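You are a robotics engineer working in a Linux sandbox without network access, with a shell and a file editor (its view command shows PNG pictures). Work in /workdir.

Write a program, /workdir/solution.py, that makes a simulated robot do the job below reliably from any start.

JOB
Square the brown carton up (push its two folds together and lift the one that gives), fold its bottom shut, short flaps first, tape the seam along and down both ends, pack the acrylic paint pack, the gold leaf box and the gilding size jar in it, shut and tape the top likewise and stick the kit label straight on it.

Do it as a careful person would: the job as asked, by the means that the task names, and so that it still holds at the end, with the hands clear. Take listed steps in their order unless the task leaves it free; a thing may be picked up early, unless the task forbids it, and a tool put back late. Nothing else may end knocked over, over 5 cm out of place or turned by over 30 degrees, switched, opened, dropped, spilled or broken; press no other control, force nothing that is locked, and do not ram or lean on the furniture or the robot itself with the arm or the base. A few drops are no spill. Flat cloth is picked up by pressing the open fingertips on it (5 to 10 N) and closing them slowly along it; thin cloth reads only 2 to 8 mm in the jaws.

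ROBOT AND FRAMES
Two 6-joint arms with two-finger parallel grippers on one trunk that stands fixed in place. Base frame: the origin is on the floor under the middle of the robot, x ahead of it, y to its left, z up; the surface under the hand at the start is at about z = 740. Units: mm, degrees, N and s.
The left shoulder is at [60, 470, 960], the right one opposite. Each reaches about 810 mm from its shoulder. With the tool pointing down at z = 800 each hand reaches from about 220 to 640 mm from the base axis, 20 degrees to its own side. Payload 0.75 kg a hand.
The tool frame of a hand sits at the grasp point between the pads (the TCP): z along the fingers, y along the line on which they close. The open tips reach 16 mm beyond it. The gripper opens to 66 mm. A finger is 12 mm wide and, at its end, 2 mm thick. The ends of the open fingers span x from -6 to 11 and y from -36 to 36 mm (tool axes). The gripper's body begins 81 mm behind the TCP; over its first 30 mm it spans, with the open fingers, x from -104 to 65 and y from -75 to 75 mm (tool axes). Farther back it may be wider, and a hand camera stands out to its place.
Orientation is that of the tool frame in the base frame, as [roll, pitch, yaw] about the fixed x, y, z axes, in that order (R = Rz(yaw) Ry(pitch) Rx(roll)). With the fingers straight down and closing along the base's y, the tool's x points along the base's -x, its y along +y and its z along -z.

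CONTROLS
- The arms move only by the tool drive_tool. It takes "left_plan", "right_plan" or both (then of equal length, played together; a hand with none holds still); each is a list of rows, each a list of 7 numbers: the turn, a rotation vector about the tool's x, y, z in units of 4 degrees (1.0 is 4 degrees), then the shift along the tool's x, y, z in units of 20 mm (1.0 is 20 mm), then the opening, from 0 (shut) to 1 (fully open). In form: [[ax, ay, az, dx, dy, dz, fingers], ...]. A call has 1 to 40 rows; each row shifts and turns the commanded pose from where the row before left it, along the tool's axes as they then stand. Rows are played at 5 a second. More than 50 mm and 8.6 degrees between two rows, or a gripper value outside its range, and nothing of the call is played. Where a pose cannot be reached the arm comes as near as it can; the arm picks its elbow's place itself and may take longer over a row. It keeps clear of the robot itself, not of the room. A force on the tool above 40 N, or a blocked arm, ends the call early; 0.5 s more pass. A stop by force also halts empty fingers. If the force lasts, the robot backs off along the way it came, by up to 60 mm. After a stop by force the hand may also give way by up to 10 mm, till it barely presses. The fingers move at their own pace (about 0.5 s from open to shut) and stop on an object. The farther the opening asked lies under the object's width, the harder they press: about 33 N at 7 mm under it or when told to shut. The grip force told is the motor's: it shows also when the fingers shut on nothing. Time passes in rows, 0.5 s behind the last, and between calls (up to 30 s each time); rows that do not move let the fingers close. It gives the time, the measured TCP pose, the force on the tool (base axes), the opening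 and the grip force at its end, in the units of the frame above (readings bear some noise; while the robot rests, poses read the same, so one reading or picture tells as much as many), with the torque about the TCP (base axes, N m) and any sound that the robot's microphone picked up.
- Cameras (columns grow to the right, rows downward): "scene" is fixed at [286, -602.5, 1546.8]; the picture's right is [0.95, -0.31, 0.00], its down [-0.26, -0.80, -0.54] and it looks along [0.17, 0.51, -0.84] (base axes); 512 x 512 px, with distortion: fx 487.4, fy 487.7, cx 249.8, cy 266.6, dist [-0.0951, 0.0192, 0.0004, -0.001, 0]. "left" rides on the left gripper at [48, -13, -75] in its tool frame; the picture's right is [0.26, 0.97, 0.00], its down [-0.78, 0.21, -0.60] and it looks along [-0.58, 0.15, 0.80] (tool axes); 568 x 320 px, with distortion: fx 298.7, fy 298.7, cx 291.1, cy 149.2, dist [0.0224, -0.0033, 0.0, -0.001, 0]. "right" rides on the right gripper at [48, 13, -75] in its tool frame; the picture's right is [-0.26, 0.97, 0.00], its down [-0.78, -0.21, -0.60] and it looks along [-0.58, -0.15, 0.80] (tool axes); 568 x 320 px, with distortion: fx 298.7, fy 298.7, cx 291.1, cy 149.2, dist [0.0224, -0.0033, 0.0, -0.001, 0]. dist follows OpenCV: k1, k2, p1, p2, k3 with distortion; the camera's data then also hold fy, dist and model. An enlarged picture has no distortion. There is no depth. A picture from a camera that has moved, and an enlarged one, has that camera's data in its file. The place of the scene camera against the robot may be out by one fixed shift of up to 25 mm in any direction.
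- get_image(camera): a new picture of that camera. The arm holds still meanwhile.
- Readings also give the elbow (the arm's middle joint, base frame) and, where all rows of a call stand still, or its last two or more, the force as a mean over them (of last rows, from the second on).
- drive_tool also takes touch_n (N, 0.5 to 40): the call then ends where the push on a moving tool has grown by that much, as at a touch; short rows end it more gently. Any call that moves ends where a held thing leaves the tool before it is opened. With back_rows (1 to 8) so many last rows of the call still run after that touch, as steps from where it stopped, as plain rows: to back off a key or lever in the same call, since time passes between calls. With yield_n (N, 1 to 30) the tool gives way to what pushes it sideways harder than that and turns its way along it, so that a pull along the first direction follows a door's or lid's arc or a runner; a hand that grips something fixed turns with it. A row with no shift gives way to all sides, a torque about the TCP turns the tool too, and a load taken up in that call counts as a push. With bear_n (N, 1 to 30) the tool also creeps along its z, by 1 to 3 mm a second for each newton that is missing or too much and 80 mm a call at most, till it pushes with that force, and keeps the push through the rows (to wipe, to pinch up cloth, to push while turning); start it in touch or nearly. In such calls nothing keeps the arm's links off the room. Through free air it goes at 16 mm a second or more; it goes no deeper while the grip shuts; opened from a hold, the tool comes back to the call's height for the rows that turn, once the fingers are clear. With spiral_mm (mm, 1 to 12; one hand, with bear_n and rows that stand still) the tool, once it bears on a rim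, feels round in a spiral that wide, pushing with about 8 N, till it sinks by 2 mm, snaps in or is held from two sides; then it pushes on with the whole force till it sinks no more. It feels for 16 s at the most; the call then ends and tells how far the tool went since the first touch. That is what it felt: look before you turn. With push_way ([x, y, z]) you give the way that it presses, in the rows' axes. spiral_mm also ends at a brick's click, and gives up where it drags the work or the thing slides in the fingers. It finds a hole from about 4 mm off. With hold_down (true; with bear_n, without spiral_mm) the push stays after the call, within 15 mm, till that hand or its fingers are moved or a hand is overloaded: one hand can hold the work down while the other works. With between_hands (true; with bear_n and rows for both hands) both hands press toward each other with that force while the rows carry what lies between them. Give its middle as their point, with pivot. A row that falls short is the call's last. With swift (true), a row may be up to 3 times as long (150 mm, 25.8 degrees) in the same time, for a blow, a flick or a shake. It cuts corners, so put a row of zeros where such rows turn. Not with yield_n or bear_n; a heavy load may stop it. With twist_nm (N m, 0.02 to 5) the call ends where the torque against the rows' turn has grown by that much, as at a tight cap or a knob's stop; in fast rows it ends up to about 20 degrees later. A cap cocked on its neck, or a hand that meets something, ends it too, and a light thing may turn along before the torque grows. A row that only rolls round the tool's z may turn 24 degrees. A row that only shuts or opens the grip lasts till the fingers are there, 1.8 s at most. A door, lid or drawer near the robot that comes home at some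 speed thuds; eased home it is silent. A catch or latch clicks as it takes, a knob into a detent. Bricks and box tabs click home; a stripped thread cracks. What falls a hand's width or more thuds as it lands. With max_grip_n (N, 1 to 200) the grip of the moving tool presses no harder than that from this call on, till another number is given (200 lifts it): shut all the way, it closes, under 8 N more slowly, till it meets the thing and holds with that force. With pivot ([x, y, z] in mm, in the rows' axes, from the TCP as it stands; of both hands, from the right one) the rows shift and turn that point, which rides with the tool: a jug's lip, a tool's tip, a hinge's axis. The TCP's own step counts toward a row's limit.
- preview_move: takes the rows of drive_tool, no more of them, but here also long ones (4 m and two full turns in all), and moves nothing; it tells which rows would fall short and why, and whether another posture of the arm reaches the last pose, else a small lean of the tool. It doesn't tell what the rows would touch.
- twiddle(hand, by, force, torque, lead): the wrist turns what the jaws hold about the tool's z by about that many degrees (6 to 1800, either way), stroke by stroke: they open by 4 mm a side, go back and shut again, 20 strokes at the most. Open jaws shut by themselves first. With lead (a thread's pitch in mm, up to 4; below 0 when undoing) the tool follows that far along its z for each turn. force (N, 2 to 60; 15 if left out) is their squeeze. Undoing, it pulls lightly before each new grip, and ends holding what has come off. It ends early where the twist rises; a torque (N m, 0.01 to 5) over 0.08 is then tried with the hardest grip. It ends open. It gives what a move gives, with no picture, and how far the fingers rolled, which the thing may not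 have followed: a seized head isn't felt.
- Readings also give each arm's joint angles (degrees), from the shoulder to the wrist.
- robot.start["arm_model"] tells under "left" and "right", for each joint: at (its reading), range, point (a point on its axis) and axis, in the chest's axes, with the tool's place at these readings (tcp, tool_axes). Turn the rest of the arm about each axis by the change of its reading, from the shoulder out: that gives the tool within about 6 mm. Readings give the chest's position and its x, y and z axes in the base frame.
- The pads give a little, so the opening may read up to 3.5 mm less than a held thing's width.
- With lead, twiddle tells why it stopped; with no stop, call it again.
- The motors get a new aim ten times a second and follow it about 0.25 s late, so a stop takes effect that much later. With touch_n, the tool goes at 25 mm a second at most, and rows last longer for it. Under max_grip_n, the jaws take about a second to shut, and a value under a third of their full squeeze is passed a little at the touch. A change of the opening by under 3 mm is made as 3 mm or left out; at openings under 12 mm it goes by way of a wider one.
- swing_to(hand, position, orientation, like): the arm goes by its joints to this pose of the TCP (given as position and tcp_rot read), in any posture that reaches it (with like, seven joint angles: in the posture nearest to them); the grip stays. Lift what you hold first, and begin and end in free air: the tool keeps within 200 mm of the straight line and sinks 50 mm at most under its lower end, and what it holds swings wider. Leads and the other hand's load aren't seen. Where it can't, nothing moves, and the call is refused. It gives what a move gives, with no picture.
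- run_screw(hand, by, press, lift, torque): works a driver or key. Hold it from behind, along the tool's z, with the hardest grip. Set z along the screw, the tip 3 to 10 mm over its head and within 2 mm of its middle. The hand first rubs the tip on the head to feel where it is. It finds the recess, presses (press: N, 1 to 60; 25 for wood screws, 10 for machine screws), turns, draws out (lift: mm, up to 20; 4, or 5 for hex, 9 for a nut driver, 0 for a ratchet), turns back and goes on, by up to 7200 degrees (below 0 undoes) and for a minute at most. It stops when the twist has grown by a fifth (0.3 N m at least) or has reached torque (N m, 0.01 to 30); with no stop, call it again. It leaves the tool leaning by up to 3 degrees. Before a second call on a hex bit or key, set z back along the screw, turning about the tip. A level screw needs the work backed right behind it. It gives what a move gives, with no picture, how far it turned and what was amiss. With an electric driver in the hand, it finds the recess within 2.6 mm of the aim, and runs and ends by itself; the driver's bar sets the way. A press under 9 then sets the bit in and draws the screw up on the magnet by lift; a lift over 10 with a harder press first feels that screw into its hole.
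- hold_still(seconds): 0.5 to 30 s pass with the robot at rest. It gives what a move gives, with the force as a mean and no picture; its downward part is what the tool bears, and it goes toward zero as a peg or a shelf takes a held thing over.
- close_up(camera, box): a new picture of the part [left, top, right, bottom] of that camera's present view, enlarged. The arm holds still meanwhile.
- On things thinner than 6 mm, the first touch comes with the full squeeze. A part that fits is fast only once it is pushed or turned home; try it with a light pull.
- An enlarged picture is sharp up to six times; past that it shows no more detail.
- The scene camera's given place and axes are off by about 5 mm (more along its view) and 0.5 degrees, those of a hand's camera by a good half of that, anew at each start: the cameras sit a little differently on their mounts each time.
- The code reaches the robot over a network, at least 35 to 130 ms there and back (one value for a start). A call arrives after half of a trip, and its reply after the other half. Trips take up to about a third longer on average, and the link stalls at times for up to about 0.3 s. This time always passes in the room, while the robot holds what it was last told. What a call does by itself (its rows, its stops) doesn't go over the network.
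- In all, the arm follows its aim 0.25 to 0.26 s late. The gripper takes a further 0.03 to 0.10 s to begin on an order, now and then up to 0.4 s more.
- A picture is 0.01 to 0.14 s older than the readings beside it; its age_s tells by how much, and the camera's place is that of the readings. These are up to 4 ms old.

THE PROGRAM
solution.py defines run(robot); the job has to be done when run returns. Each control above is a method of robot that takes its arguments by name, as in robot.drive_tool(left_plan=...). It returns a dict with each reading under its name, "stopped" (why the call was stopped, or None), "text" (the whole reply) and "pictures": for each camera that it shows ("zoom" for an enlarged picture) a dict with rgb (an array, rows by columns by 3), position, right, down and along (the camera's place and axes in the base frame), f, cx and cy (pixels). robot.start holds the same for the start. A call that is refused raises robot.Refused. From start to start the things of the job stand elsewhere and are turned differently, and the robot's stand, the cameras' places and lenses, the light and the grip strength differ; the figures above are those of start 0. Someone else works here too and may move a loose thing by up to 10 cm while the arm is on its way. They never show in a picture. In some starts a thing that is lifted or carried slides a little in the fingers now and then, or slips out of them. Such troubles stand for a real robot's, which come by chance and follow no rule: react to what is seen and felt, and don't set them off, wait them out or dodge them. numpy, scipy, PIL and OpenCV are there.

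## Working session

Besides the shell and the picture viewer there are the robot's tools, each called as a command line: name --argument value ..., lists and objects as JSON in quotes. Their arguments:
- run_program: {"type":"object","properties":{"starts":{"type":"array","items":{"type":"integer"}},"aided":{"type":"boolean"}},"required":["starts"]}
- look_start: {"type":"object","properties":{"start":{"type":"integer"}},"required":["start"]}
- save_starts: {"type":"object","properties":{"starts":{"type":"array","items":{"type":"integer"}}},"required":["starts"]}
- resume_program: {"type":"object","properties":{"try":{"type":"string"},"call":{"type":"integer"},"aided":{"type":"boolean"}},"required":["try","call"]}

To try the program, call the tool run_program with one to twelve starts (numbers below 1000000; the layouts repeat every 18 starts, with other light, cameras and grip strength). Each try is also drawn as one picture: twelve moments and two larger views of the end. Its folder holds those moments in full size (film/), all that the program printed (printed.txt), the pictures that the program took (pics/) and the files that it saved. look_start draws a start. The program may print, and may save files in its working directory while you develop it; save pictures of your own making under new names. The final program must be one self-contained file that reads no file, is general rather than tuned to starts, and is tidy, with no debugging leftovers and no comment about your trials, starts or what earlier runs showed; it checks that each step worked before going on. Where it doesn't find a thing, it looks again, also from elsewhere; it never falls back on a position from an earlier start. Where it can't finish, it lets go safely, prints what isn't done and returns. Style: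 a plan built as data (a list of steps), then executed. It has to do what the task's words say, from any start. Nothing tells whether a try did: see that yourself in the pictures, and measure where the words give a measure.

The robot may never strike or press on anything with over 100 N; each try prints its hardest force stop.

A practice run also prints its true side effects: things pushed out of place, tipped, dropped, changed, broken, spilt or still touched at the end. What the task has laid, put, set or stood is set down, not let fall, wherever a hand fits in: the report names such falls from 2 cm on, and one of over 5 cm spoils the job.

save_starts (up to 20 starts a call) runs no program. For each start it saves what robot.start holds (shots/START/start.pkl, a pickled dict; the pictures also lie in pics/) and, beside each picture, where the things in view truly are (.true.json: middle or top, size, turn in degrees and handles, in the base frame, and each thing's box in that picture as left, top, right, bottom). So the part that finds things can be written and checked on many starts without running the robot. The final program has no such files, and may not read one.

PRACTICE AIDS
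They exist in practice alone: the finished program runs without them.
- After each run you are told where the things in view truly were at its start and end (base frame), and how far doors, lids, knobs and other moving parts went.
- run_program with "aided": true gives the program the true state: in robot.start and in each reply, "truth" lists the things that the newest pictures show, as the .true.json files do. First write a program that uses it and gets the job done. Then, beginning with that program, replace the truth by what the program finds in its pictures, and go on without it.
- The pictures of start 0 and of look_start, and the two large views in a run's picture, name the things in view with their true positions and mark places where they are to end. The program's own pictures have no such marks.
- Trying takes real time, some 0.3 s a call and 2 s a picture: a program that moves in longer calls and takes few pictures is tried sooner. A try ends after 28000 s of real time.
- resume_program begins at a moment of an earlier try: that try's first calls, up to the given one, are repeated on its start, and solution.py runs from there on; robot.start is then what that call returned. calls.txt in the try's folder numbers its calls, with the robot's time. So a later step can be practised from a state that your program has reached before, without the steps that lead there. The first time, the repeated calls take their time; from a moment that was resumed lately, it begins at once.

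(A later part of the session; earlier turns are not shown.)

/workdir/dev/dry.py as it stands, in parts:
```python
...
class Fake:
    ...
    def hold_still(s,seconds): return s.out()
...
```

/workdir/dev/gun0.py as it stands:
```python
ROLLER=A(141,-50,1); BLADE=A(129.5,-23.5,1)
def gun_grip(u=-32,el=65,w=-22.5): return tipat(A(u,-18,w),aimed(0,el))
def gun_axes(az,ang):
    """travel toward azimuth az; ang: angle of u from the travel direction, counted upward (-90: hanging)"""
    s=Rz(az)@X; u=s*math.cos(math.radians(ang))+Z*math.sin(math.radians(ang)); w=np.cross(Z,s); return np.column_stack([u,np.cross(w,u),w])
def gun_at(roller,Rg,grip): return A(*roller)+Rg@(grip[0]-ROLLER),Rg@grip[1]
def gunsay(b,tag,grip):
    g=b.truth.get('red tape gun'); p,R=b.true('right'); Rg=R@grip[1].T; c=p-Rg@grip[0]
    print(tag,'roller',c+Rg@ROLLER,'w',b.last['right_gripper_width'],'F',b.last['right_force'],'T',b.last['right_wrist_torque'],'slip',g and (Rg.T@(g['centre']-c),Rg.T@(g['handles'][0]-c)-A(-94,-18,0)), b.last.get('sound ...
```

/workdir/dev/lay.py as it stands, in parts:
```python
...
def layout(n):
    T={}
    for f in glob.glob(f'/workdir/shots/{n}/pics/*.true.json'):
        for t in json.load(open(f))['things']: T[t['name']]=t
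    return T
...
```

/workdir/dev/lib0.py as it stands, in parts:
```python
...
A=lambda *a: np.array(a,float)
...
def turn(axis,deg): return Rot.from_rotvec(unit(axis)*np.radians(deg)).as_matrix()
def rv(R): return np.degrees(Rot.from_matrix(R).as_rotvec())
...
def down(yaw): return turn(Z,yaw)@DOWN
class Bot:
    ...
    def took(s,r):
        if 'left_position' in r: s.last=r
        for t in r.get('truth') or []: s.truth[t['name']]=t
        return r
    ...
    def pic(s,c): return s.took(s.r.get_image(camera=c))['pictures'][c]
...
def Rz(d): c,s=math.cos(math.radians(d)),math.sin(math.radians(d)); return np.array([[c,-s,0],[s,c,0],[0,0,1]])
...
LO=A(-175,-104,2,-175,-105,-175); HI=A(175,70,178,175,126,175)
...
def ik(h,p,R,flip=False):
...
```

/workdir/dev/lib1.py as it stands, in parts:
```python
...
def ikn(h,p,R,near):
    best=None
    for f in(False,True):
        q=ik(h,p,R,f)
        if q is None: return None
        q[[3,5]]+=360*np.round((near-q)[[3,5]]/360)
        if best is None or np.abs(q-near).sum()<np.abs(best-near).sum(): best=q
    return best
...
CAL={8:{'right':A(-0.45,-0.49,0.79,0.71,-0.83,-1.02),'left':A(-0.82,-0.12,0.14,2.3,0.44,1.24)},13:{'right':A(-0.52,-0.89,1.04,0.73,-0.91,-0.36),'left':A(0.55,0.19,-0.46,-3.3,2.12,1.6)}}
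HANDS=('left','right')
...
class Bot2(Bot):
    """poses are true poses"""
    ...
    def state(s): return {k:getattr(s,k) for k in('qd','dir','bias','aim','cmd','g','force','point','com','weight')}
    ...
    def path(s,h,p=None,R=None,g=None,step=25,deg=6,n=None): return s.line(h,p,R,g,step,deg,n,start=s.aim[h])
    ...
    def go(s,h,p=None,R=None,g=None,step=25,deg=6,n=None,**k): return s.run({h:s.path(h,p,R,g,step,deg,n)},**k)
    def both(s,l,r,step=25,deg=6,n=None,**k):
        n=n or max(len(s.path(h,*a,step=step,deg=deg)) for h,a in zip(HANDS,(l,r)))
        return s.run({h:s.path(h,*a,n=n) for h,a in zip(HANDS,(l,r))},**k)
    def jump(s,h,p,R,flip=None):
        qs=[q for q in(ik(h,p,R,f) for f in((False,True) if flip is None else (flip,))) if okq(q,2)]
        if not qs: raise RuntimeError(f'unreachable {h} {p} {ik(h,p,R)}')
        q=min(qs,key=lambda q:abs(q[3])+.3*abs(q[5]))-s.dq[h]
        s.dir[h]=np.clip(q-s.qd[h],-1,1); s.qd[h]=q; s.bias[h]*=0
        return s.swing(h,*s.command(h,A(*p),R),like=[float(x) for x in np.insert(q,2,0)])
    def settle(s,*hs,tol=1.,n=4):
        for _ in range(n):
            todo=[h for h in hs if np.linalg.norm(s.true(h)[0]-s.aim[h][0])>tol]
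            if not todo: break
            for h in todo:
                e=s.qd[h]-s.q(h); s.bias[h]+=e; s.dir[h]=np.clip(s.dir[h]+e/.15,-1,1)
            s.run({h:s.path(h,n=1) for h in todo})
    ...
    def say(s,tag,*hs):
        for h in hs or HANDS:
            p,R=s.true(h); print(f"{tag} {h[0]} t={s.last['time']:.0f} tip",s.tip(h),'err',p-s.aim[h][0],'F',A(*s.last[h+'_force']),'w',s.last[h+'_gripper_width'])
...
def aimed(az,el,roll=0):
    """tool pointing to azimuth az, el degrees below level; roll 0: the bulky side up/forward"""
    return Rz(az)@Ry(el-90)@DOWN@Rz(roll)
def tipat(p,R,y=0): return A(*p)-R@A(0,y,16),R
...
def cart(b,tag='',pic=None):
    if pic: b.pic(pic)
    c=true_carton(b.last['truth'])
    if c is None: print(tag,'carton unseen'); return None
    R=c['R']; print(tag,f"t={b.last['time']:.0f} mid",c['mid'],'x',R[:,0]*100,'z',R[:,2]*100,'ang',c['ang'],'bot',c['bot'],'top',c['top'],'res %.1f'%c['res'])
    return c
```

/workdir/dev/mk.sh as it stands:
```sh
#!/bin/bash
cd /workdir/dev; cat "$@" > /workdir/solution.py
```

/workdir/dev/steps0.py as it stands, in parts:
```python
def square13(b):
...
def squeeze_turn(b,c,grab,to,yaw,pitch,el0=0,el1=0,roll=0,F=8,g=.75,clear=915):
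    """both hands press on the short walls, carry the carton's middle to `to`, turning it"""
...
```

View /workdir/runs/027_start13/film.png

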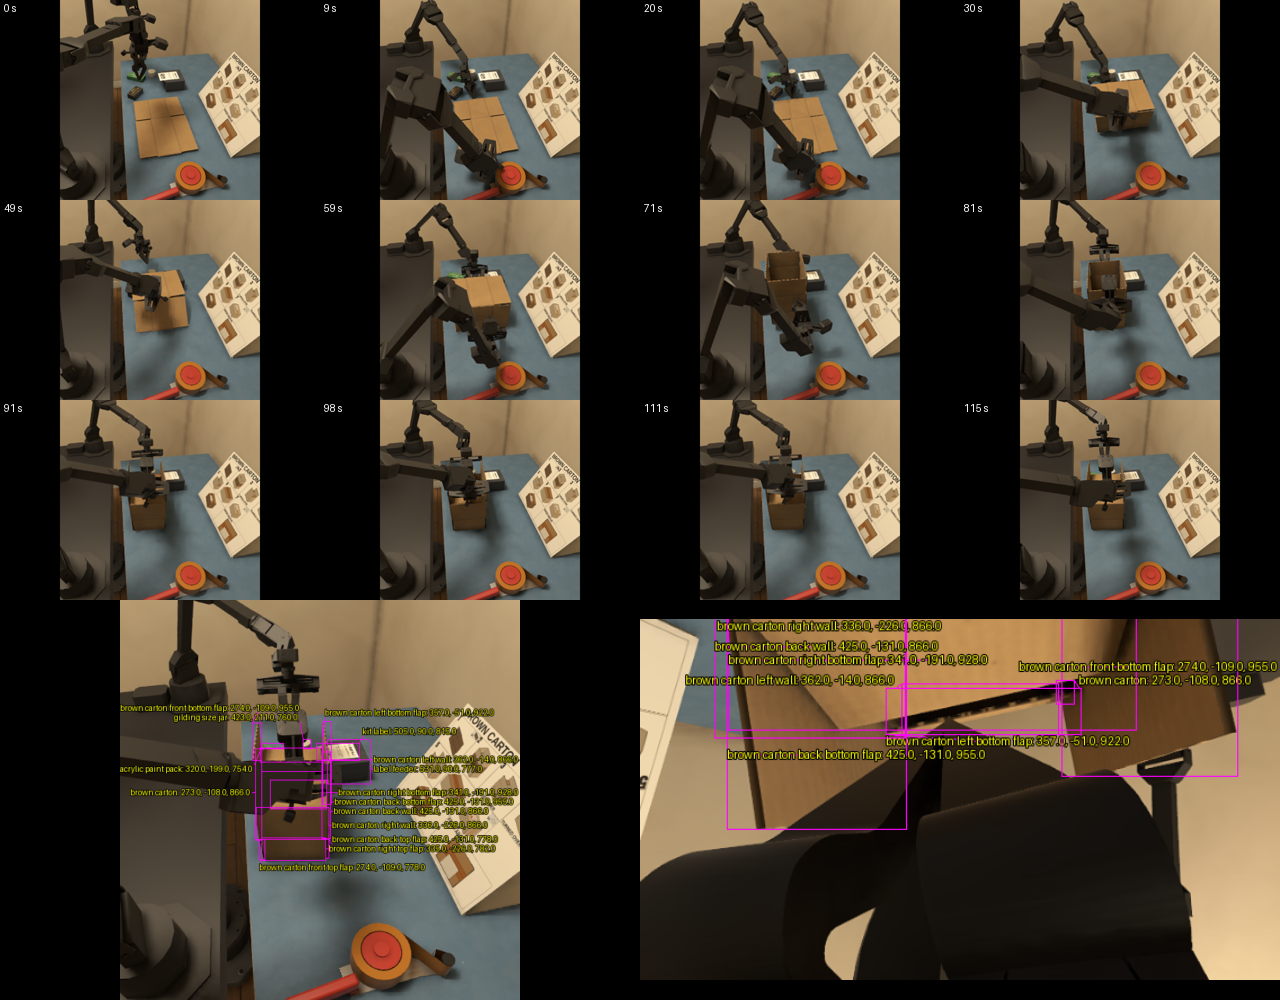

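```bash
cd /workdir; grep -n -A8 stood runs/027_start13/printed.txt | cut -c1-170; tail -26 runs/027_start13/calls.txt | tr '\n' ';'; ls runs/027_start13/film runs/027_start13/pics
```

```text
20:stood t=75 mid [ 351.5 -120.5  866.3] x [ -7.  -99.8   0. ] z [ -0.1   0.  100. ] ang 90.6 bot [ nan -0.   0.   1.4] top [ 0.  -0.  -0.2  1.2] res 0.7
21-near t=82 mid [ 351.4 -120.5  866.3] x [ -7.  -99.8   0. ] z [ -0.1   0.  100. ] ang 90.6 bot [ 1.3 -0.   0.   1.4] top [ 0.  -0.  -0.2  1.2] res 0.7
22-0 t=84 mid [ 351.4 -120.5  866.3] x [ -7.  -99.8   0. ] z [ -0.1   0.  100. ] ang 90.6 bot [ 1.3 -0.   0.   1.4] top [ 0.  -0.  -0.2  1.2] res 0.7
23-10 t=85 mid [ 351.4 -120.5  866.3] x [ -7.  -99.8   0. ] z [ -0.1   0.  100. ] ang 90.5 bot [1.3 5.6 0.  4.6] top [ 0.  -0.  -0.2  1.2] res 0.7
24-20 t=86 mid [ 351.3 -120.5  866.3] x [ -6.9 -99.8  -0.1] z [ -0.2  -0.  100. ] ang 90.5 bot [ 1.3 12.7  0.  11.1] top [ 0.  -0.  -0.2  1.2] res 0.8
25-30 t=87 mid [ 351.4 -120.5  866.4] x [ -6.9 -99.8  -0. ] z [ -0.1  -0.  100. ] ang 90.5 bot [ 1.3 21.9  0.  18.1] top [ 0.  -0.  -0.2  1.2] res 0.7
26-45 t=89 mid [ 351.1 -121.4  866.2] x [ -7.  -99.8   0.1] z [  0.    0.1 100. ] ang 89.7 bot [ 1.3 36.3  0.  32.3] top [ 0.2 -0.  -0.2  1.2] res 0.8
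27-60 t=90 mid [ 351.4 -121.6  866.1] x [ -6.9 -99.8  -0. ] z [ -0.1  -0.  100. ] ang 89.7 bot [ 1.3 55.6  0.  47.1] top [ 0.  -0.  -0.1  1.2] res 1.0
28-75 t=91 mid [ 351.4 -121.6  866.1] x [ -6.9 -99.8  -0.1] z [ -0.1  -0.1 100. ] ang 89.7 bot [ 1.3 73.5  0.  66.4] top [-0.1 -0.   0.1  1.2] res 1.4
52 79.8 s drive_tool;53 80.6 s drive_tool;54 81.4 s drive_tool;55 82.3 s drive_tool;56 83.5 s drive_tool;57 84.8 s drive_tool;58 86.1 s drive_tool;59 87.4 s drive_tool;60 88.6 s drive_tool;61 89.8 s drive_tool;62 91.3 s drive_tool;63 92.7 s drive_tool;64 93.9 s drive_tool;65 95.1 s drive_tool;66 96.4 s drive_tool;67 97.6 s drive_tool;68 97.7 s get_image;69 101.4 s hold_still;70 105.0 s hold_still;71 108.6 s hold_still;72 109.8 s drive_tool;73 111.1 s drive_tool;74 112.3 s drive_tool;75 113.6 s drive_tool;76 115.0 s drive_tool;77 115.1 s get_image;runs/027_start13/film:
00_0s.png
01_9s.png
02_20s.png
03_30s.png
04_49s.png
05_59s.png
06_71s.png
07_81s.png
08_91s.png
09_98s.png
10_111s.png
11_115s.png

runs/027_start13/pics:
000_left.json
000_left.png
000_right.json
000_right.png
000_scene.json
000_scene.png
005_scene.json
005_scene.png
041_scene.json
041_scene.png
060_scene.json
060_scene.png
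082_scene.json
082_scene.png
093_scene.json
093_scene.png
```

```bash
cd /workdir; cat dev/lay.py; ls v
```

```text
import json,glob,numpy as np,cv2,math
def layout(n):
    T={}
    for f in glob.glob(f'/workdir/shots/{n}/pics/*.true.json'):
        for t in json.load(open(f))['things']: T[t['name']]=t
    return T
def rect(c,sx,sy,yaw,off=(0,0)):
    a=math.radians(yaw); R=np.array([[math.cos(a),-math.sin(a)],[math.sin(a),math.cos(a)]])
    return (np.array([[-1,-1],[1,-1],[1,1],[-1,1]])*[sx/2,sy/2]+off)@R.T+c[:2]
if __name__=='__main__':
    S=.26; tiles=[]
    px=lambda P:np.round(np.stack([(450-P[:,1])*S,(850-P[:,0])*S],1)).astype(np.int32)
    for n in range(18):
        im=np.full((int(700*S),int(1200*S),3),255,np.uint8); T=layout(n)
        for x in range(200,850,100): cv2.polylines(im,[px(np.array([[x,450],[x,-750]]))],False,(225,225,225))
        for y in range(-700,450,100): cv2.polylines(im,[px(np.array([[150,y],[850,y]]))],False,(225,225,225) if y else (150,150,150))
        for k,col in(('acrylic paint pack',(0,160,0)),('gold leaf box',(0,0,0)),('gilding size jar',(200,0,200)),('label feeder',(90,90,90)),('kit label',(200,120,0)),('red tape gun',(0,0,255)),('leaflet',(0,200,200))):
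            if k in T: t=T[k]; cv2.polylines(im,[px(rect(np.array(t['centre']),*t['size'][:2],t['yaw']))],True,col)
        t=T.get('brown carton')
        if t: cv2.polylines(im,[px(rect(np.array(t['centre']),360,251,t['yaw'],(75,0)))],True,(0,100,180))
        cv2.putText(im,str(n),(3,14),0,.5,(0,0,0)); cv2.rectangle(im,(0,0),im.shape[1::-1],(0,0,0)); tiles.append(im)
    cv2.imwrite('/workdir/v/a.png',np.vstack([np.hstack(tiles[i:i+3]) for i in range(0,18,3)]))
a.jpg
a.png
all0.png
all1.png
film.png
z.png
```

```bash
cd /workdir; python dev/lay.py; python -c "
import sys; sys.path.insert(0,'dev')
from lay import *
for n in range(18):
    T=layout(n); f=lambda k:(tuple(int(x) for x in T[k]['centre'][:2])+(int(T[k]['yaw']),)) if k in T else None
    print(n,*[f(k) for k in ('brown carton','label feeder','red tape gun','acrylic paint pack','gold leaf box','gilding size jar','leaflet')])
"
```

```text
0 (408, -153, -72) (564, 108, -102) None (326, 235, -7) (314, 110, 82) (406, 82, -163) None
1 (537, -142, -95) (671, 64, -104) None (425, 234, 60) (480, 84, 150) (600, 207, 169) None
2 (363, -90, -73) (495, 126, -104) None (340, 204, -18) (315, 95, 180) (337, 316, -67) None
3 (368, -118, -62) (559, 110, -88) (432, -470, -12) (390, 236, -79) (362, 87, -61) (454, 45, 97) None
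4 (474, -163, -94) (581, 90, -90) None (449, 241, -100) (330, 33, 97) (418, 95, 103) None
5 (427, -45, -103) None None (480, 208, 167) (347, 184, 24) (326, 301, 150) None
6 (460, -75, -90) (581, 140, -90) None (429, 318, 0) (557, 266, -24) (459, 165, -56) None
7 (522, -16, -97) (609, 193, -67) None (398, 305, -95) (350, 167, -64) (547, 320, -120) None
8 (460, -75, -90) (581, 140, -90) None (429, 278, -23) (326, 116, -108) (459, 153, -18) None
9 (480, -207, -94) (609, 38, -59) None (413, 233, 4) (355, -13, -67) (448, 4, 25) None
10 None (591, 180, -90) None (420, 303, -58) (338, 129, 168) (313, 271, -34) None
11 (522, -210, -88) (570, -11, -89) None (376, 101, -70) (324, -68, 129) (542, 107, 46) None
12 (460, -175, -90) None None (579, 152, -165) (447, 45, -19) (299, 116, -87) None
13 (410, -125, -90) (531, 90, -90) None (320, 199, 149) (301, 39, 50) (423, 211, 166) None
14 (390, -251, -95) None None (460, -21, 67) (324, 27, 105) (377, 176, -17) None
15 (460, -175, -90) None None (411, 192, -115) (341, 61, 150) (450, 48, -143) None
16 (423, -57, -72) (598, 143, -72) None (334, 288, -101) (499, 299, 47) (429, 180, 35) None
17 (343, -105, -66) (560, 140, -100) (458, -493, -5) (490, 272, -168) (292, 84, -106) (425, 126, -41) None
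```

View /workdir/v/a.png

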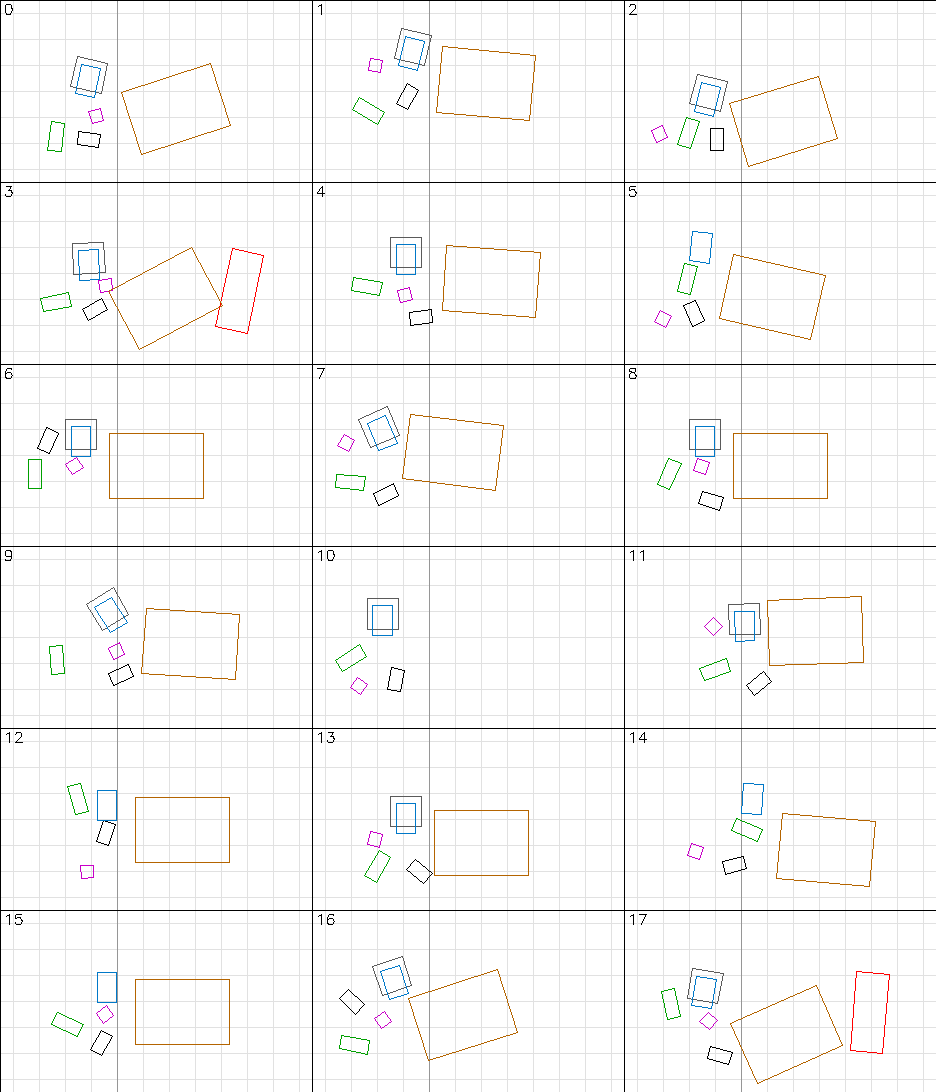

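```bash
cd /workdir; cat >> dev/steps0.py <<'E'
def pickplace(b,h,p,yaw,to,yaw2):
    R,R2=down(yaw),down(yaw2); p,to=A(*p),A(*to)
    b.jump(h,p+120*Z,R); b.go(h,p+35*Z,R,1); b.settle(h); b.go(h,p,R); b.go(h,g=0,n=3); b.say('pick',h)
    b.go(h,p+100*Z); b.go(h,to+100*Z,R2); b.go(h,to+5*Z,R2); b.settle(h); b.go(h,to,R2); b.go(h,g=1,n=3); b.go(h,to+120*Z)
def upright(c):
    R=c['R']; e=R[:,0]*np.sign(R[1,0]); az=math.degrees(math.atan2(e[1],e[0])); return c['mid'],az
def fold_pair(m,half,hz,az,r,el0,el1,g=0,roll=0,side=0):
    e=Rz(az)@X
    def hands(th,out=0,rr=r):
        t=math.radians(th); o=[]; k=min(1,max(0,th)/110)
        for s in(1,-1):
            d=-s*e*math.sin(t)+Z*math.cos(t); n=s*e*math.cos(t)+Z*math.sin(t)
            P=m+s*e*half+hz*Z+rr*d+(3.5+out)*n+side*s*np.cross(Z,e)
            o.append((*tipat(P,aimed(az+(180 if s>0 else 0),el0+(el1-el0)*k,roll)),g))
        return o
    return hands
E
cat > dev/e10.py <<'E'
def run(robot):
    b=Bot2(robot,CAL[13])
    pickplace(b,'left',(301,39,760),50-90-90+90 if 0 else -130+0,(330,360,760),-40) if 0 else None
    t=[t for t in robot.start['truth'] if t['name']=='gold leaf box'][0]
    pickplace(b,'left',(*t['centre'][:2],762),t['yaw']-180,(330,370,762),-90)
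    square13(b)
    c=cart(b,'squared','scene')
    squeeze_turn(b,c,30,(365,-70,865.5),45,90)
    c=cart(b,'stood','scene'); m,az=upright(c); e=Rz(az)@X
    H=fold_pair(m,105,47,az,24,25,60)
    b.both(*H(0,45)); b.both(*H(0,8)); b.settle(*HANDS); cart(b,'near')
    for th in(0,20,45,75,90,105,120,135,145):
        t=math.radians(th); F=min(8,th*.2)
        for h,s in zip(HANDS,(1,-1)): b.force[h]=-F*(s*e*math.cos(t)+Z*math.sin(t))
        b.both(*H(th,3),n=3); cart(b,th)
    b.say('in'); b.pic('scene')
    b.took(robot.hold_still(seconds=30)); cart(b,'hold')
    for h in HANDS: b.force[h]*=0
    for th in(120,100,80,60): b.both(*H(th,5),n=3); cart(b,th)
    b.both(*H(45,70)); cart(b,'end','scene')
    b.took(robot.hold_still(seconds=10)); cart(b,'later')
    pickle.dump(b.state(),open('state.pkl','wb'))
E
sed -i '/50-90-90/d' dev/e10.py
dev/mk.sh lib0.py vis0.py lib1.py gun0.py steps0.py e10.py; python dev/dry.py 13 2>&1| grep -E '!!|rror|calls'
```

```text
    f=Fake(int(sys.argv[1])); run(f); print('calls',f.n)
    if not okq(q): raise RuntimeError(f'unreachable {h} {p} {R[:,2]} {q}')
RuntimeError: unreachable right [ 527.9 -259.7  915.2] [-0.6  0.8 -0. ] [  5.6  76.4  24.3  82.  124.1 -22.3]
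```

run_program --starts '[13]' --aided true

```text
start 13: the program crashed; ended at 91 s after 60 calls; force stops 0; side effects: kit leaf broken; kit carton right is still touched; kit carton left is still touched; picture: runs/028_start13/film.png
truly, at the start (base frame, mm): brown carton middle [410.0, -125.0, 742.0], turned -90.0 degrees; acrylic paint pack middle [320.0, 199.0, 754.0], turned 149.0 degrees; brown carton inside top [365.0, -125.0, 818.0], turned -90.0 degrees; gold leaf box middle [301.0, 39.0, 756.0], turned 50.0 degrees; gilding size jar middle [423.0, 211.0, 760.0], turned 166.0 degrees; kit label middle [505.0, 90.0, 815.0], turned -90.0 degrees; brown carton left bottom flap middle [325.0, -95.0, 748.0], turned to 0.0 degrees (shut 90.0, open 0.0); brown carton front bottom flap middle [321.0, -125.0, 742.0], turned to 0.0 degrees (shut 90.0, open 0.0); brown carton left wall middle [410.0, -95.0, 748.0], turned to 2.0 degrees (shut 90.0, open 0.0); brown carton back bottom flap middle [321.0, -275.0, 751.0], turned to 0.0 degrees (shut 90.0, open 0.0); brown carton back wall middle [410.0, -275.0, 751.0], turned to 178.0 degrees (shut 90.0, open 0.0); brown carton right bottom flap middle [325.0, -305.0, 744.0], turned to -0.0 degrees (shut 90.0, open 0.0); brown carton left top flap middle [495.0, -95.0, 748.0], turned to 0.0 degrees (shut 90.0, open 0.0); label feeder middle [531.0, 90.0, 777.0], turned -90.0 degrees; brown carton front top flap middle [499.0, -125.0, 742.0], turned to 0.0 degrees (shut 90.0, open 0.0); brown carton right wall middle [410.0, -305.0, 744.0], turned to 2.0 degrees (shut 90.0, open 0.0)
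truly, at the end (base frame, mm): brown carton middle [305.0, -107.0, 884.0], turned -57.0 degrees; acrylic paint pack middle [320.0, 199.0, 754.0], turned 149.0 degrees; brown carton inside top [350.0, -78.0, 955.0], turned -57.0 degrees; gilding size jar middle [423.0, 211.0, 760.0], turned 166.0 degrees; kit label middle [505.0, 90.0, 815.0], turned -90.0 degrees; brown carton right wall middle [425.0, -161.0, 915.0], turned to 87.0 degrees (shut 90.0, open 0.0); brown carton left wall middle [308.0, 18.0, 913.0], turned to 87.0 degrees (shut 90.0, open 0.0); brown carton left top flap middle [336.0, 34.0, 835.0], turned to 1.2 degrees (shut 90.0, open 0.0); brown carton right top flap middle [452.0, -144.0, 836.0], turned to -0.0 degrees (shut 90.0, open 0.0); brown carton right bottom flap middle [397.0, -179.0, 993.0], turned to -0.0 degrees (shut 90.0, open 0.0); brown carton left bottom flap middle [280.0, 0.0, 991.0], turned to 0.0 degrees (shut 90.0, open 0.0); brown carton back wall middle [427.0, -36.0, 944.0], turned to 93.0 degrees (shut 90.0, open 0.0); brown carton back top flap middle [457.0, -18.0, 862.0], turned to -1.1 degrees (shut 90.0, open 0.0); brown carton back bottom flap middle [398.0, -54.0, 1026.0], turned to 0.0 degrees (shut 90.0, open 0.0); brown carton front bottom flap middle [276.0, -125.0, 966.0], turned to 1.1 degrees (shut 90.0, open 0.0); label feeder middle [531.0, 90.0, 777.0], turned -90.0 degrees
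truly, parts that move: brown carton left bottom flap turns from 90 (shut) to 0 (open) degrees: 0 at the start, 0 to 0 on the way, 0 at the end; brown carton front bottom flap turns from 90 (shut) to 0 (open) degrees: 0 at the start, 0 to 1.1 on the way, 1.1 at the end; brown carton left wall turns from 90 (shut) to 0 (open) degrees: 2 at the start, 2 to 135 on the way, 87 at the end; brown carton back bottom flap turns from 90 (shut) to 0 (open) degrees: 0 at the start, 0 to 0 on the way, 0 at the end; brown carton back wall turns from 90 (shut) to 0 (open) degrees: 178 at the start, 45 to 178 on the way, 93 at the end; brown carton right bottom flap turns from 90 (shut) to 0 (open) degrees: -0 at the start, -0 to -0 on the way, -0 at the end; brown carton left top flap turns from 90 (shut) to 0 (open) degrees: 0 at the start, 0 to 7.7 on the way, 1.2 at the end; brown carton front top flap turns from 90 (shut) to 0 (open) degrees: 0 at the start, 0 to 0.2 on the way, 0.2 at the end
1.1  1.2] res 1.3
squared t=76 mid [ 406.8 -128.1  818.6] x [ -4.  -99.9  -0.1] z [-99.9   4.   -0.1] ang 91.6 bot [1.1 nan 0.  0. ] top [ nan -0.  -1.1  1.2] res 1.3
held t=84 mid [ 408.8 -129.1  818.8] x [ -4.4 -99.9  -0. ] z [-99.9   4.4   0. ] ang 90.1 bot [nan -0.  0.  0.] top [ nan -0.  -1.1  1.2] res 1.3
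held l t=84 tip [414.  -15.7 850. ] err [2.8 3.2 1.3] F [-5.6 15.4  6.1] w 49.9
held r t=84 tip [ 404.7 -238.4  847.8] err [ 2.1 -2.7 -0.8] F [ -3.1 -12.7   4.3] w 49.9
up t=86 mid [ 409.6 -127.7  911.5] x [ -4.3 -99.8   3.7] z [-99.9   4.3  -0.7] ang 86.6 bot [nan -0.  0.  0.] top [ 0.2 -0.  -1.1  1.2] res 1.1
0.25 t=88 mid [388.5 -99.8 913.2] x [ 15.7 -98.7   1.4] z [-91.3 -14.   38.4] ang 88.0 bot [nan -0.  0.  0.] top [ 0.2 -0.  -1.1  1.2] res 0.8
0.5 t=90 mid [367.1 -71.2 914.6] x [ 35.8 -93.4   0.9] z [-65.9 -24.6  71.1] ang 88.2 bot [nan -0.  0.  0.] top [ 0.2 -0.  -1.1  1.2] res 1.2
0.75 t=91 mid [366.  -71.8 913.9] x [ 54.6 -83.8   1. ] z [-33.1 -20.5  92.1] ang 87.0 bot [nan -0.  0.  0.] top [ 0.2 -0.  -1.1  1.2] res 1.2
Traceback (most recent call last):
  File "solution.py", line 395, in run
    squeeze_turn(b,c,30,(365,-70,865.5),45,90)
    ~~~~~~~~~~~~^^^^^^^^^^^^^^^^^^^^^^^^^^^^^^
  File "solution.py", line 370, in squeeze_turn
    Q=Rz(yaw*k)@turn(e,pitch*k); push(Q,F); b.both(*hands(up+(A(to[0],to[1],clear)-up)*min(1,2*k),Q,0,0)); cart(b,k)
                                            ~~~~~~^^^^^^^^^^^^^^^^^^^^^^^^^^^^^^^^^^^^^^^^^^^^^^^^^^^^^^^
  File "solution.py", line 251, in both
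    return s.run({h:s.path(h,*a,n=n) for h,a in zip(HANDS,(l,r))},**k)
           ~~~~~^^^^^^^^^^^^^^^^^^^^^^^^^^^^^^^^^^^^^^^^^^^^^^^^^^^^^^
  File "solution.py", line 243, in run
    r=s.play({h:[(*s.command(h,p,R),g) for p,R,g in v] for h,v in paths.items()},**k)
                   ~~~~~~~~~^^^^^^^
  File "solution.py", line 238, in command
    q=s.solve(h,p,R); s.dir[h]=np.clip(s.dir[h]+(q-s.qd[h])/.15,-1,1); s.qd[h]=q; s.aim[h]=(p,R)
  File "solution.py", line 235, in solve
    if not okq(q): raise RuntimeError(f'unreachable {h} {p} {R[:,2]} {q}')
                   ^^^^^^^^^^^^^^^^^^^^^^^^^^^^^^^^^^^^^^^^^^^^^^^^^^^^^^^
RuntimeError: unreachable right [ 460.2 -152.9  921.9] [-0.6  0.8 -0. ] [  16.7   56.2   64.5 -100.6 -106.1  134.1]
```

```bash
cd /workdir; cat > dev/steps1.py <<'E'
def chain(h,poses,flip):
    q=ik(h,*poses[0][:2],flip); Q=[]
    for p in poses:
        q=None if q is None else ikn(h,p[0],p[1],q)
        if q is None: return None
        Q.append(q)
    return np.array(Q)
def margin(h,poses):
    best=(-999,False,None)
    for f in(False,True):
        Q=chain(h,poses,f)
        if Q is None: continue
        m=min((Q-LO).min(),(HI-Q).min(),Q[:,2].min()-20,45-np.abs(np.diff(Q,axis=0)).max() if len(Q)>1 else 99)
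        if m>best[0]: best=(m,f,Q)
    return best
def dense(keys,step=25,deg=8):
    out=[keys[0]]
    for a,c in zip(keys,keys[1:]):
        w=rv(a[1].T@c[1]); n=max(1,math.ceil(np.linalg.norm(c[0]-a[0])/step),math.ceil(np.linalg.norm(w)/deg))
        out+=[(a[0]+(c[0]-a[0])*i/n,a[1]@Rot.from_rotvec(np.radians(w)*i/n).as_matrix()) for i in range(1,n+1)]
    return out
def enter(b,h,keys):
    m,f,Q=margin(h,dense(keys)); print('margin',h,round(m),f)
    if m<0: print(Q); raise RuntimeError('no posture')
    b.jump(h,*keys[0][:2],flip=f)
def stand_keys(mid,az0,to,az1,grab=30,el=20,dev=30,rolls=(0,0),clear=925):
    half=108.5; e=Rz(az0)@X; up=A(*mid[:2],clear); top=A(*to[:2],clear)
    def hands(m,k,el,gap):
        Q=Rz((az1-az0)*k)@turn(e,90*k)
        return [tipat(m+Q@(grab*Z+s*e*(half+gap)),Rz(-dev*max(0,2*k-1))@Q@aimed(az0+(180 if s>0 else 0),el,r)) for s,r in zip((1,-1),rolls)],Q@e
    K=[hands(mid+100*Z,0,el,50),hands(mid,0,el,15),hands(mid,0,el,0),hands(up,0,0,0)]
    K+=[hands(up+(top-up)*min(1,2*k),k,0,0) for k in np.arange(1,9)/8]+[hands(A(*to),1,0,0),hands(A(*to),1,0,30),hands(A(*to)+80*Z,1,0,50)]
    return K
def best_rolls(make,opts=(0,180)):
    out=[]
    for i,h in enumerate(HANDS):
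        ms=[margin(h,dense([k[0][i] for k in make((r,r))]))[0] for r in opts]; print(h,'rolls',A(*ms)); out.append(opts[int(np.argmax(ms))])
    return out
def carry(b,K,g=.75,F=8):
    for i,h in enumerate(HANDS): enter(b,h,[k[0][i] for k in K])
    go=lambda k,**kw: b.both(*[(*p,g) for p in k[0]],**kw)
    def push(k,f): b.force['left']=-f*k[1]; b.force['right']=f*k[1]
    go(K[1]); b.settle(*HANDS,tol=1.5); go(K[2],n=3); push(K[2],F); go(K[2],n=3); cart(b,'held')
    for k in K[3:-3]: push(k,F); go(k,step=15)
    cart(b,'turned'); go(K[-3],step=10); cart(b,'down'); push(K[-3],0); go(K[-3],n=2); go(K[-2]); go(K[-1]); cart(b,'off')
E
cat > dev/t3.py <<'E'
import runpy; globals().update(runpy.run_path('/workdir/solution.py'))
for dev in(15,30,40):
  for az in (135,145):
    print(dev,az); best_rolls(lambda r:stand_keys(A(407,-128,818),88,(360,-75,865.5),az,dev=dev,rolls=r))
E
dev/mk.sh lib0.py vis0.py lib1.py gun0.py steps0.py steps1.py; python dev/t3.py
```

```text
15 135
left rolls [22. 22.]
right rolls [5.6 5.6]
15 145
left rolls [24. 24.]
right rolls [-999. -999.]
30 135
left rolls [22.9 22.9]
right rolls [14.8 14.8]
30 145
left rolls [22.8 22.8]
right rolls [5.9 5.9]
40 135
left rolls [24.2 24.2]
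right rolls [19.5 19.5]
40 145
left rolls [23.4 23.4]
right rolls [12.4 12.4]
```

```bash
cd /workdir; sed -i "s/b.go(h,g=0,n=3); b.say('pick',h)/b.go(h,g=0,n=8,max_grip_n=F); b.say('pick',h); print(b.last[h+'_grip_force'])/; s/def pickplace(b,h,p,yaw,to,yaw2)/def pickplace(b,h,p,yaw,to,yaw2,F=10)/" dev/steps0.py
cat >> dev/steps1.py <<'E'
def short_flaps(b,hold=30,r=24,top=145):
    c=cart(b,'stood','scene'); m,az=upright(c); e=Rz(az)@X
    H=fold_pair(m,105,47,az,r,50,60)
    for i,h in enumerate(HANDS): p,R,_=H(0,45)[i]; enter(b,h,[(p+60*Z,R)]+[H(t)[i][:2] for t in(0,45,90,140)])
    b.both(*H(0,45)); b.both(*H(0,25)); b.settle(*HANDS); cart(b,'near')
    for th,out in((0,15),(20,8),(45,3),(75,3),(90,3),(105,3),(120,3),(135,3),(top,3)):
        t=math.radians(th); F=min(8,th*.15)
        for h,s in zip(HANDS,(1,-1)): b.force[h]=-F*(s*e*math.cos(t)+Z*math.sin(t))
        b.both(*H(th,out),n=3); cart(b,th)
    b.say('in')
    b.took(b.r.hold_still(seconds=hold)); cart(b,'hold')
    for h in HANDS: b.force[h]*=0
    for th in(120,100,80,60): b.both(*H(th,5),n=3)
    b.both(*H(45,90)); cart(b,'end','scene')
E
cat > dev/e10.py <<'E'
def run(robot):
    b=Bot2(robot,CAL[13])
    t=[t for t in robot.start['truth'] if t['name']=='gold leaf box'][0]
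    pickplace(b,'left',(*t['centre'][:2],762),t['yaw']-180,(330,370,762),-90)
    square13(b)
    c=cart(b,'squared','scene')
    if c['ang']<10: c=dict(c,ang=90,mid=A(410,-128,818))
    m,az=upright(c)
    carry(b,stand_keys(m,az,(360,-75,865.5),145,dev=38))
    short_flaps(b)
    b.took(robot.hold_still(seconds=10)); cart(b,'later')
    pickle.dump(b.state(),open('state.pkl','wb'))
E
dev/mk.sh lib0.py vis0.py lib1.py gun0.py steps0.py steps1.py e10.py; python dev/dry.py 13 2>&1| grep -E '!!|rror|calls|margin'
```

```text
margin left 23 True
margin right 11 False
margin left 5 False
margin right 38 False
calls 102
```

run_program --starts '[13]' --aided true

```text
start 13: the program crashed; ended at 118 s after 74 calls; force stops 0; side effects: none; picture: runs/029_start13/film.png
truly, at the start (base frame, mm): brown carton middle [410.0, -125.0, 742.0], turned -90.0 degrees; acrylic paint pack middle [320.0, 199.0, 754.0], turned 149.0 degrees; brown carton inside top [365.0, -125.0, 818.0], turned -90.0 degrees; gold leaf box middle [301.0, 39.0, 756.0], turned 50.0 degrees; gilding size jar middle [423.0, 211.0, 760.0], turned 166.0 degrees; kit label middle [505.0, 90.0, 815.0], turned -90.0 degrees; brown carton left bottom flap middle [325.0, -95.0, 748.0], turned to 0.0 degrees (shut 90.0, open 0.0); brown carton front bottom flap middle [321.0, -125.0, 742.0], turned to 0.0 degrees (shut 90.0, open 0.0); brown carton left wall middle [410.0, -95.0, 748.0], turned to 2.0 degrees (shut 90.0, open 0.0); brown carton back bottom flap middle [321.0, -275.0, 751.0], turned to 0.0 degrees (shut 90.0, open 0.0); brown carton back wall middle [410.0, -275.0, 751.0], turned to 178.0 degrees (shut 90.0, open 0.0); brown carton right bottom flap middle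 [325.0, -305.0, 744.0], turned to -0.0 degrees (shut 90.0, open 0.0); brown carton left top flap middle [495.0, -95.0, 748.0], turned to 0.0 degrees (shut 90.0, open 0.0); label feeder middle [531.0, 90.0, 777.0], turned -90.0 degrees; brown carton front top flap middle [499.0, -125.0, 742.0], turned to 0.0 degrees (shut 90.0, open 0.0); brown carton right wall middle [410.0, -305.0, 744.0], turned to 2.0 degrees (shut 90.0, open 0.0)
truly, at the end (base frame, mm): brown carton middle [283.0, -94.0, 863.0], turned -14.0 degrees; acrylic paint pack middle [320.0, 199.0, 754.0], turned 149.0 degrees; gilding size jar middle [423.0, 211.0, 760.0], turned 166.0 degrees; kit label middle [505.0, 90.0, 815.0], turned -90.0 degrees; brown carton left bottom flap middle [220.0, -25.0, 962.0], turned to 1.2 degrees (shut 90.0, open 0.0); brown carton right bottom flap middle [426.0, -79.0, 962.0], turned to 0.0 degrees (shut 90.0, open 0.0); brown carton right wall middle [430.0, -61.0, 879.0], turned to 67.9 degrees (shut 90.0, open 0.0); brown carton left wall middle [224.0, -6.0, 879.0], turned to 67.9 degrees (shut 90.0, open 0.0); brown carton front bottom flap middle [278.0, -113.0, 950.0], turned to 1.0 degrees (shut 90.0, open 0.0); brown carton back bottom flap middle [367.0, 7.0, 982.0], turned to 0.0 degrees (shut 90.0, open 0.0); brown carton right top flap middle [435.0, -42.0, 796.0], turned to -0.0 degrees (shut 90.0, open 0.0); brown carton left top flap middle [228.0, 13.0, 797.0], turned to -0.5 degrees (shut 90.0, open 0.0); brown carton back wall middle [372.0, 27.0, 895.0], turned to 112.1 degrees (shut 90.0, open 0.0); brown carton back top flap middle [377.0, 47.0, 809.0], turned to -1.0 degrees (shut 90.0, open 0.0); leaflet middle [759.0, -230.0, 873.0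], turned -90.0 degrees; label feeder middle [531.0, 90.0, 777.0], turned -90.0 degrees
truly, parts that move: brown carton left bottom flap turns from 90 (shut) to 0 (open) degrees: 0 at the start, 0 to 2 on the way, 1.2 at the end; brown carton front bottom flap turns from 90 (shut) to 0 (open) degrees: 0 at the start, 0 to 1.8 on the way, 1 at the end; brown carton left wall turns from 90 (shut) to 0 (open) degrees: 2 at the start, 2 to 135 on the way, 67.9 at the end; brown carton back bottom flap turns from 90 (shut) to 0 (open) degrees: 0 at the start, 0 to 0 on the way, 0 at the end; brown carton back wall turns from 90 (shut) to 0 (open) degrees: 178 at the start, 45 to 178 on the way, 112.1 at the end; brown carton right bottom flap turns from 90 (shut) to 0 (open) degrees: -0 at the start, -0 to -0 on the way, 0 at the end; brown carton left top flap turns from 90 (shut) to 0 (open) degrees: 0 at the start, -0.6 to 7.3 on the way, -0.5 at the end; brown carton front top flap turns from 90 (shut) to 0 (open) degrees: 0 at the start, 0 to 1.9 on the way, 1.8 at the end
t=69 mid [ 409.  -103.5  812.9] x [   2.8 -100.     0.1] z [-100.    -2.8   -0. ] ang 112.5 bot [0.  nan 0.  0.1] top [ 1.3 -0.   0.   0. ] res 1.2
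120 t=70 mid [408.9 -92.1 807. ] x [   2.8 -100.     0.1] z [-100.    -2.8   -0.1] ang 122.4 bot [0.  nan 0.  0.6] top [ 1.3 -0.   0.   0. ] res 1.1
132 t=71 mid [408.7 -86.2 800.5] x [   0.5 -100.    -1.8] z [-100.    -0.4   -2.7] ang 135.0 bot [1.5 nan 0.  2. ] top [ 1.3 -0.  -3.4  6.9] res 1.3
held t=80 mid [410.5 -84.9 801. ] x [  -0.1 -100.    -1.8] z [-99.9   0.1  -3.2] ang 135.0 bot [1.8 nan 0.  1.6] top [ 1.3 -0.  -3.7  7.3] res 1.2
rel t=83 mid [ 410.1 -131.1  818.7] x [  -1.4 -100.    -0. ] z [-100.     1.4   -0.1] ang 91.6 bot [1.3 nan 0.  1.4] top [ 1.2 -0.  -1.2  1.3] res 1.1
squared t=84 mid [ 410.  -131.   818.7] x [  -1.4 -100.    -0.1] z [-100.     1.4    0. ] ang 91.6 bot [1.3 nan 0.  1.4] top [ nan -0.  -1.2  1.3] res 1.0
margin left 23 True
margin right 11 False
held t=97 mid [ 410.1 -133.2  818.6] x [  -1.9 -100.    -0.2] z [-100.     1.9   -0.2] ang 89.9 bot [ nan -0.   0.   1.4] top [ 1.2 -0.  -1.2  1.3] res 1.1
turned t=108 mid [342.5 -68.  921.1] x [ 83.6 -54.7   4.5] z [-9.4 -6.1 99.4] ang 56.5 bot [ 1.3 -0.   0.   1.4] top [ 1.2 -0.  -1.2  1.2] res 1.2
down t=110 mid [339.8 -68.5 877.4] x [ 95.5 -29.6  -1.1] z [ -9.7 -34.8  93.3] ang 42.0 bot [1.  0.  0.  1.2] top [ 1.  -0.  -1.1 -0.5] res 0.9
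off t=114 mid [328.4 -27.8 879.2] x [ 95.4 -29.8  -0. ] z [ -6.7 -21.5  97.4] ang 67.9 bot [1.  0.  0.  1.2] top [ 1.6 -0.  -1.  -0.5] res 1.0
stood t=114 mid [328.4 -27.8 879.2] x [ 95.4 -29.8  -0. ] z [ -6.7 -21.5  97.4] ang 67.9 bot [1.  0.  0.  1.2] top [ 1.6 -0.  -1.  -0.5] res 1.0
margin left 38 False
margin right -999 False
None
Traceback (most recent call last):
  File "solution.py", line 457, in run
    short_flaps(b)
    ~~~~~~~~~~~^^^
  File "solution.py", line 437, in short_flaps
    for i,h in enumerate(HANDS): p,R,_=H(0,45)[i]; enter(b,h,[(p+60*Z,R)]+[H(t)[i][:2] for t in(0,45,90,140)])
                                                   ~~~~~^^^^^^^^^^^^^^^^^^^^^^^^^^^^^^^^^^^^^^^^^^^^^^^^^^^^^^
  File "solution.py", line 412, in enter
    if m<0: print(Q); raise RuntimeError('no posture')
                      ^^^^^^^^^^^^^^^^^^^^^^^^^^^^^^^^
RuntimeError: no posture
```

```bash
cd /workdir; python - <<'E'
s=open('dev/steps1.py').read()
a=s.index('def stand_keys'); z=s.index('def best_rolls')
s=s[:a]+'''def stand_keys(mid,az0,to,az1,grab=22,el=32,rolls=(0,0),clear=925):
    half=108.5; e=Rz(az0)@X; up=A(*mid[:2],clear); top=A(*to[:2],clear); back=turn(e,-90)
    def hands(m,k,gap):
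        Q=Rz((az1-az0)*k)@turn(e,90*k)
        return [tipat(m+Q@(grab*Z+s*e*(half+gap)),Q@back@aimed(az0+(180 if s>0 else 0),el*max(0,2*k-1),r)) for s,r in zip((1,-1),rolls)],Q@e
    K=[hands(mid+100*Z,0,40),hands(mid,0,15),hands(mid,0,0),hands(up,0,0)]
    K+=[hands(up+(top-up)*min(1,2*k),k,0) for k in np.arange(1,9)/8]+[hands(A(*to),1,0),hands(A(*to),1,15),hands(A(*to)+40*Z,1,20)]
    return K
'''+s[z:]
open('dev/steps1.py','w').write(s)
E
cat > dev/t3.py <<'E'
import runpy; globals().update(runpy.run_path('/workdir/solution.py'))
for el in(20,35):
  for az in (135,145):
    print(el,az); best_rolls(lambda r:stand_keys(A(407,-128,818),88,(350,-85,865.5),az,el=el,rolls=r))
E
sed -i 's/stand_keys(m,az,(360,-75,865.5),145,dev=38)/stand_keys(m,az,(350,-85,865.5),143,el=35)/' dev/e10.py
dev/mk.sh lib0.py vis0.py lib1.py gun0.py steps0.py steps1.py e10.py;  python dev/t3.py; python dev/dry.py 13 2>&1| grep -E '!!|rror|calls|margin'
```

```text
20 135
left rolls [15.5 13.6]
right rolls [-2.5 10.6]
20 145
left rolls [15.5 15.5]
right rolls [-999. -999.]
35 135
left rolls [15.5 15.5]
right rolls [ 4.7 18.4]
35 145
left rolls [15.5 15.5]
right rolls [-11.1   4.4]
margin left 16 True
margin right -7 True
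    f=Fake(int(sys.argv[1])); run(f); print('calls',f.n)
    if m<0: print(Q); raise RuntimeError('no posture')
RuntimeError: no posture
```

```bash
cd /workdir; sed -i 's/143,el=35)/142,el=35,rolls=(0,180))/' dev/e10.py
dev/mk.sh lib0.py vis0.py lib1.py gun0.py steps0.py steps1.py e10.py; python dev/dry.py 13 2>&1| grep -E '!!|rror|calls|margin'
```

```text
margin left 16 True
margin right 10 False
margin left 5 False
margin right 38 False
calls 102
```

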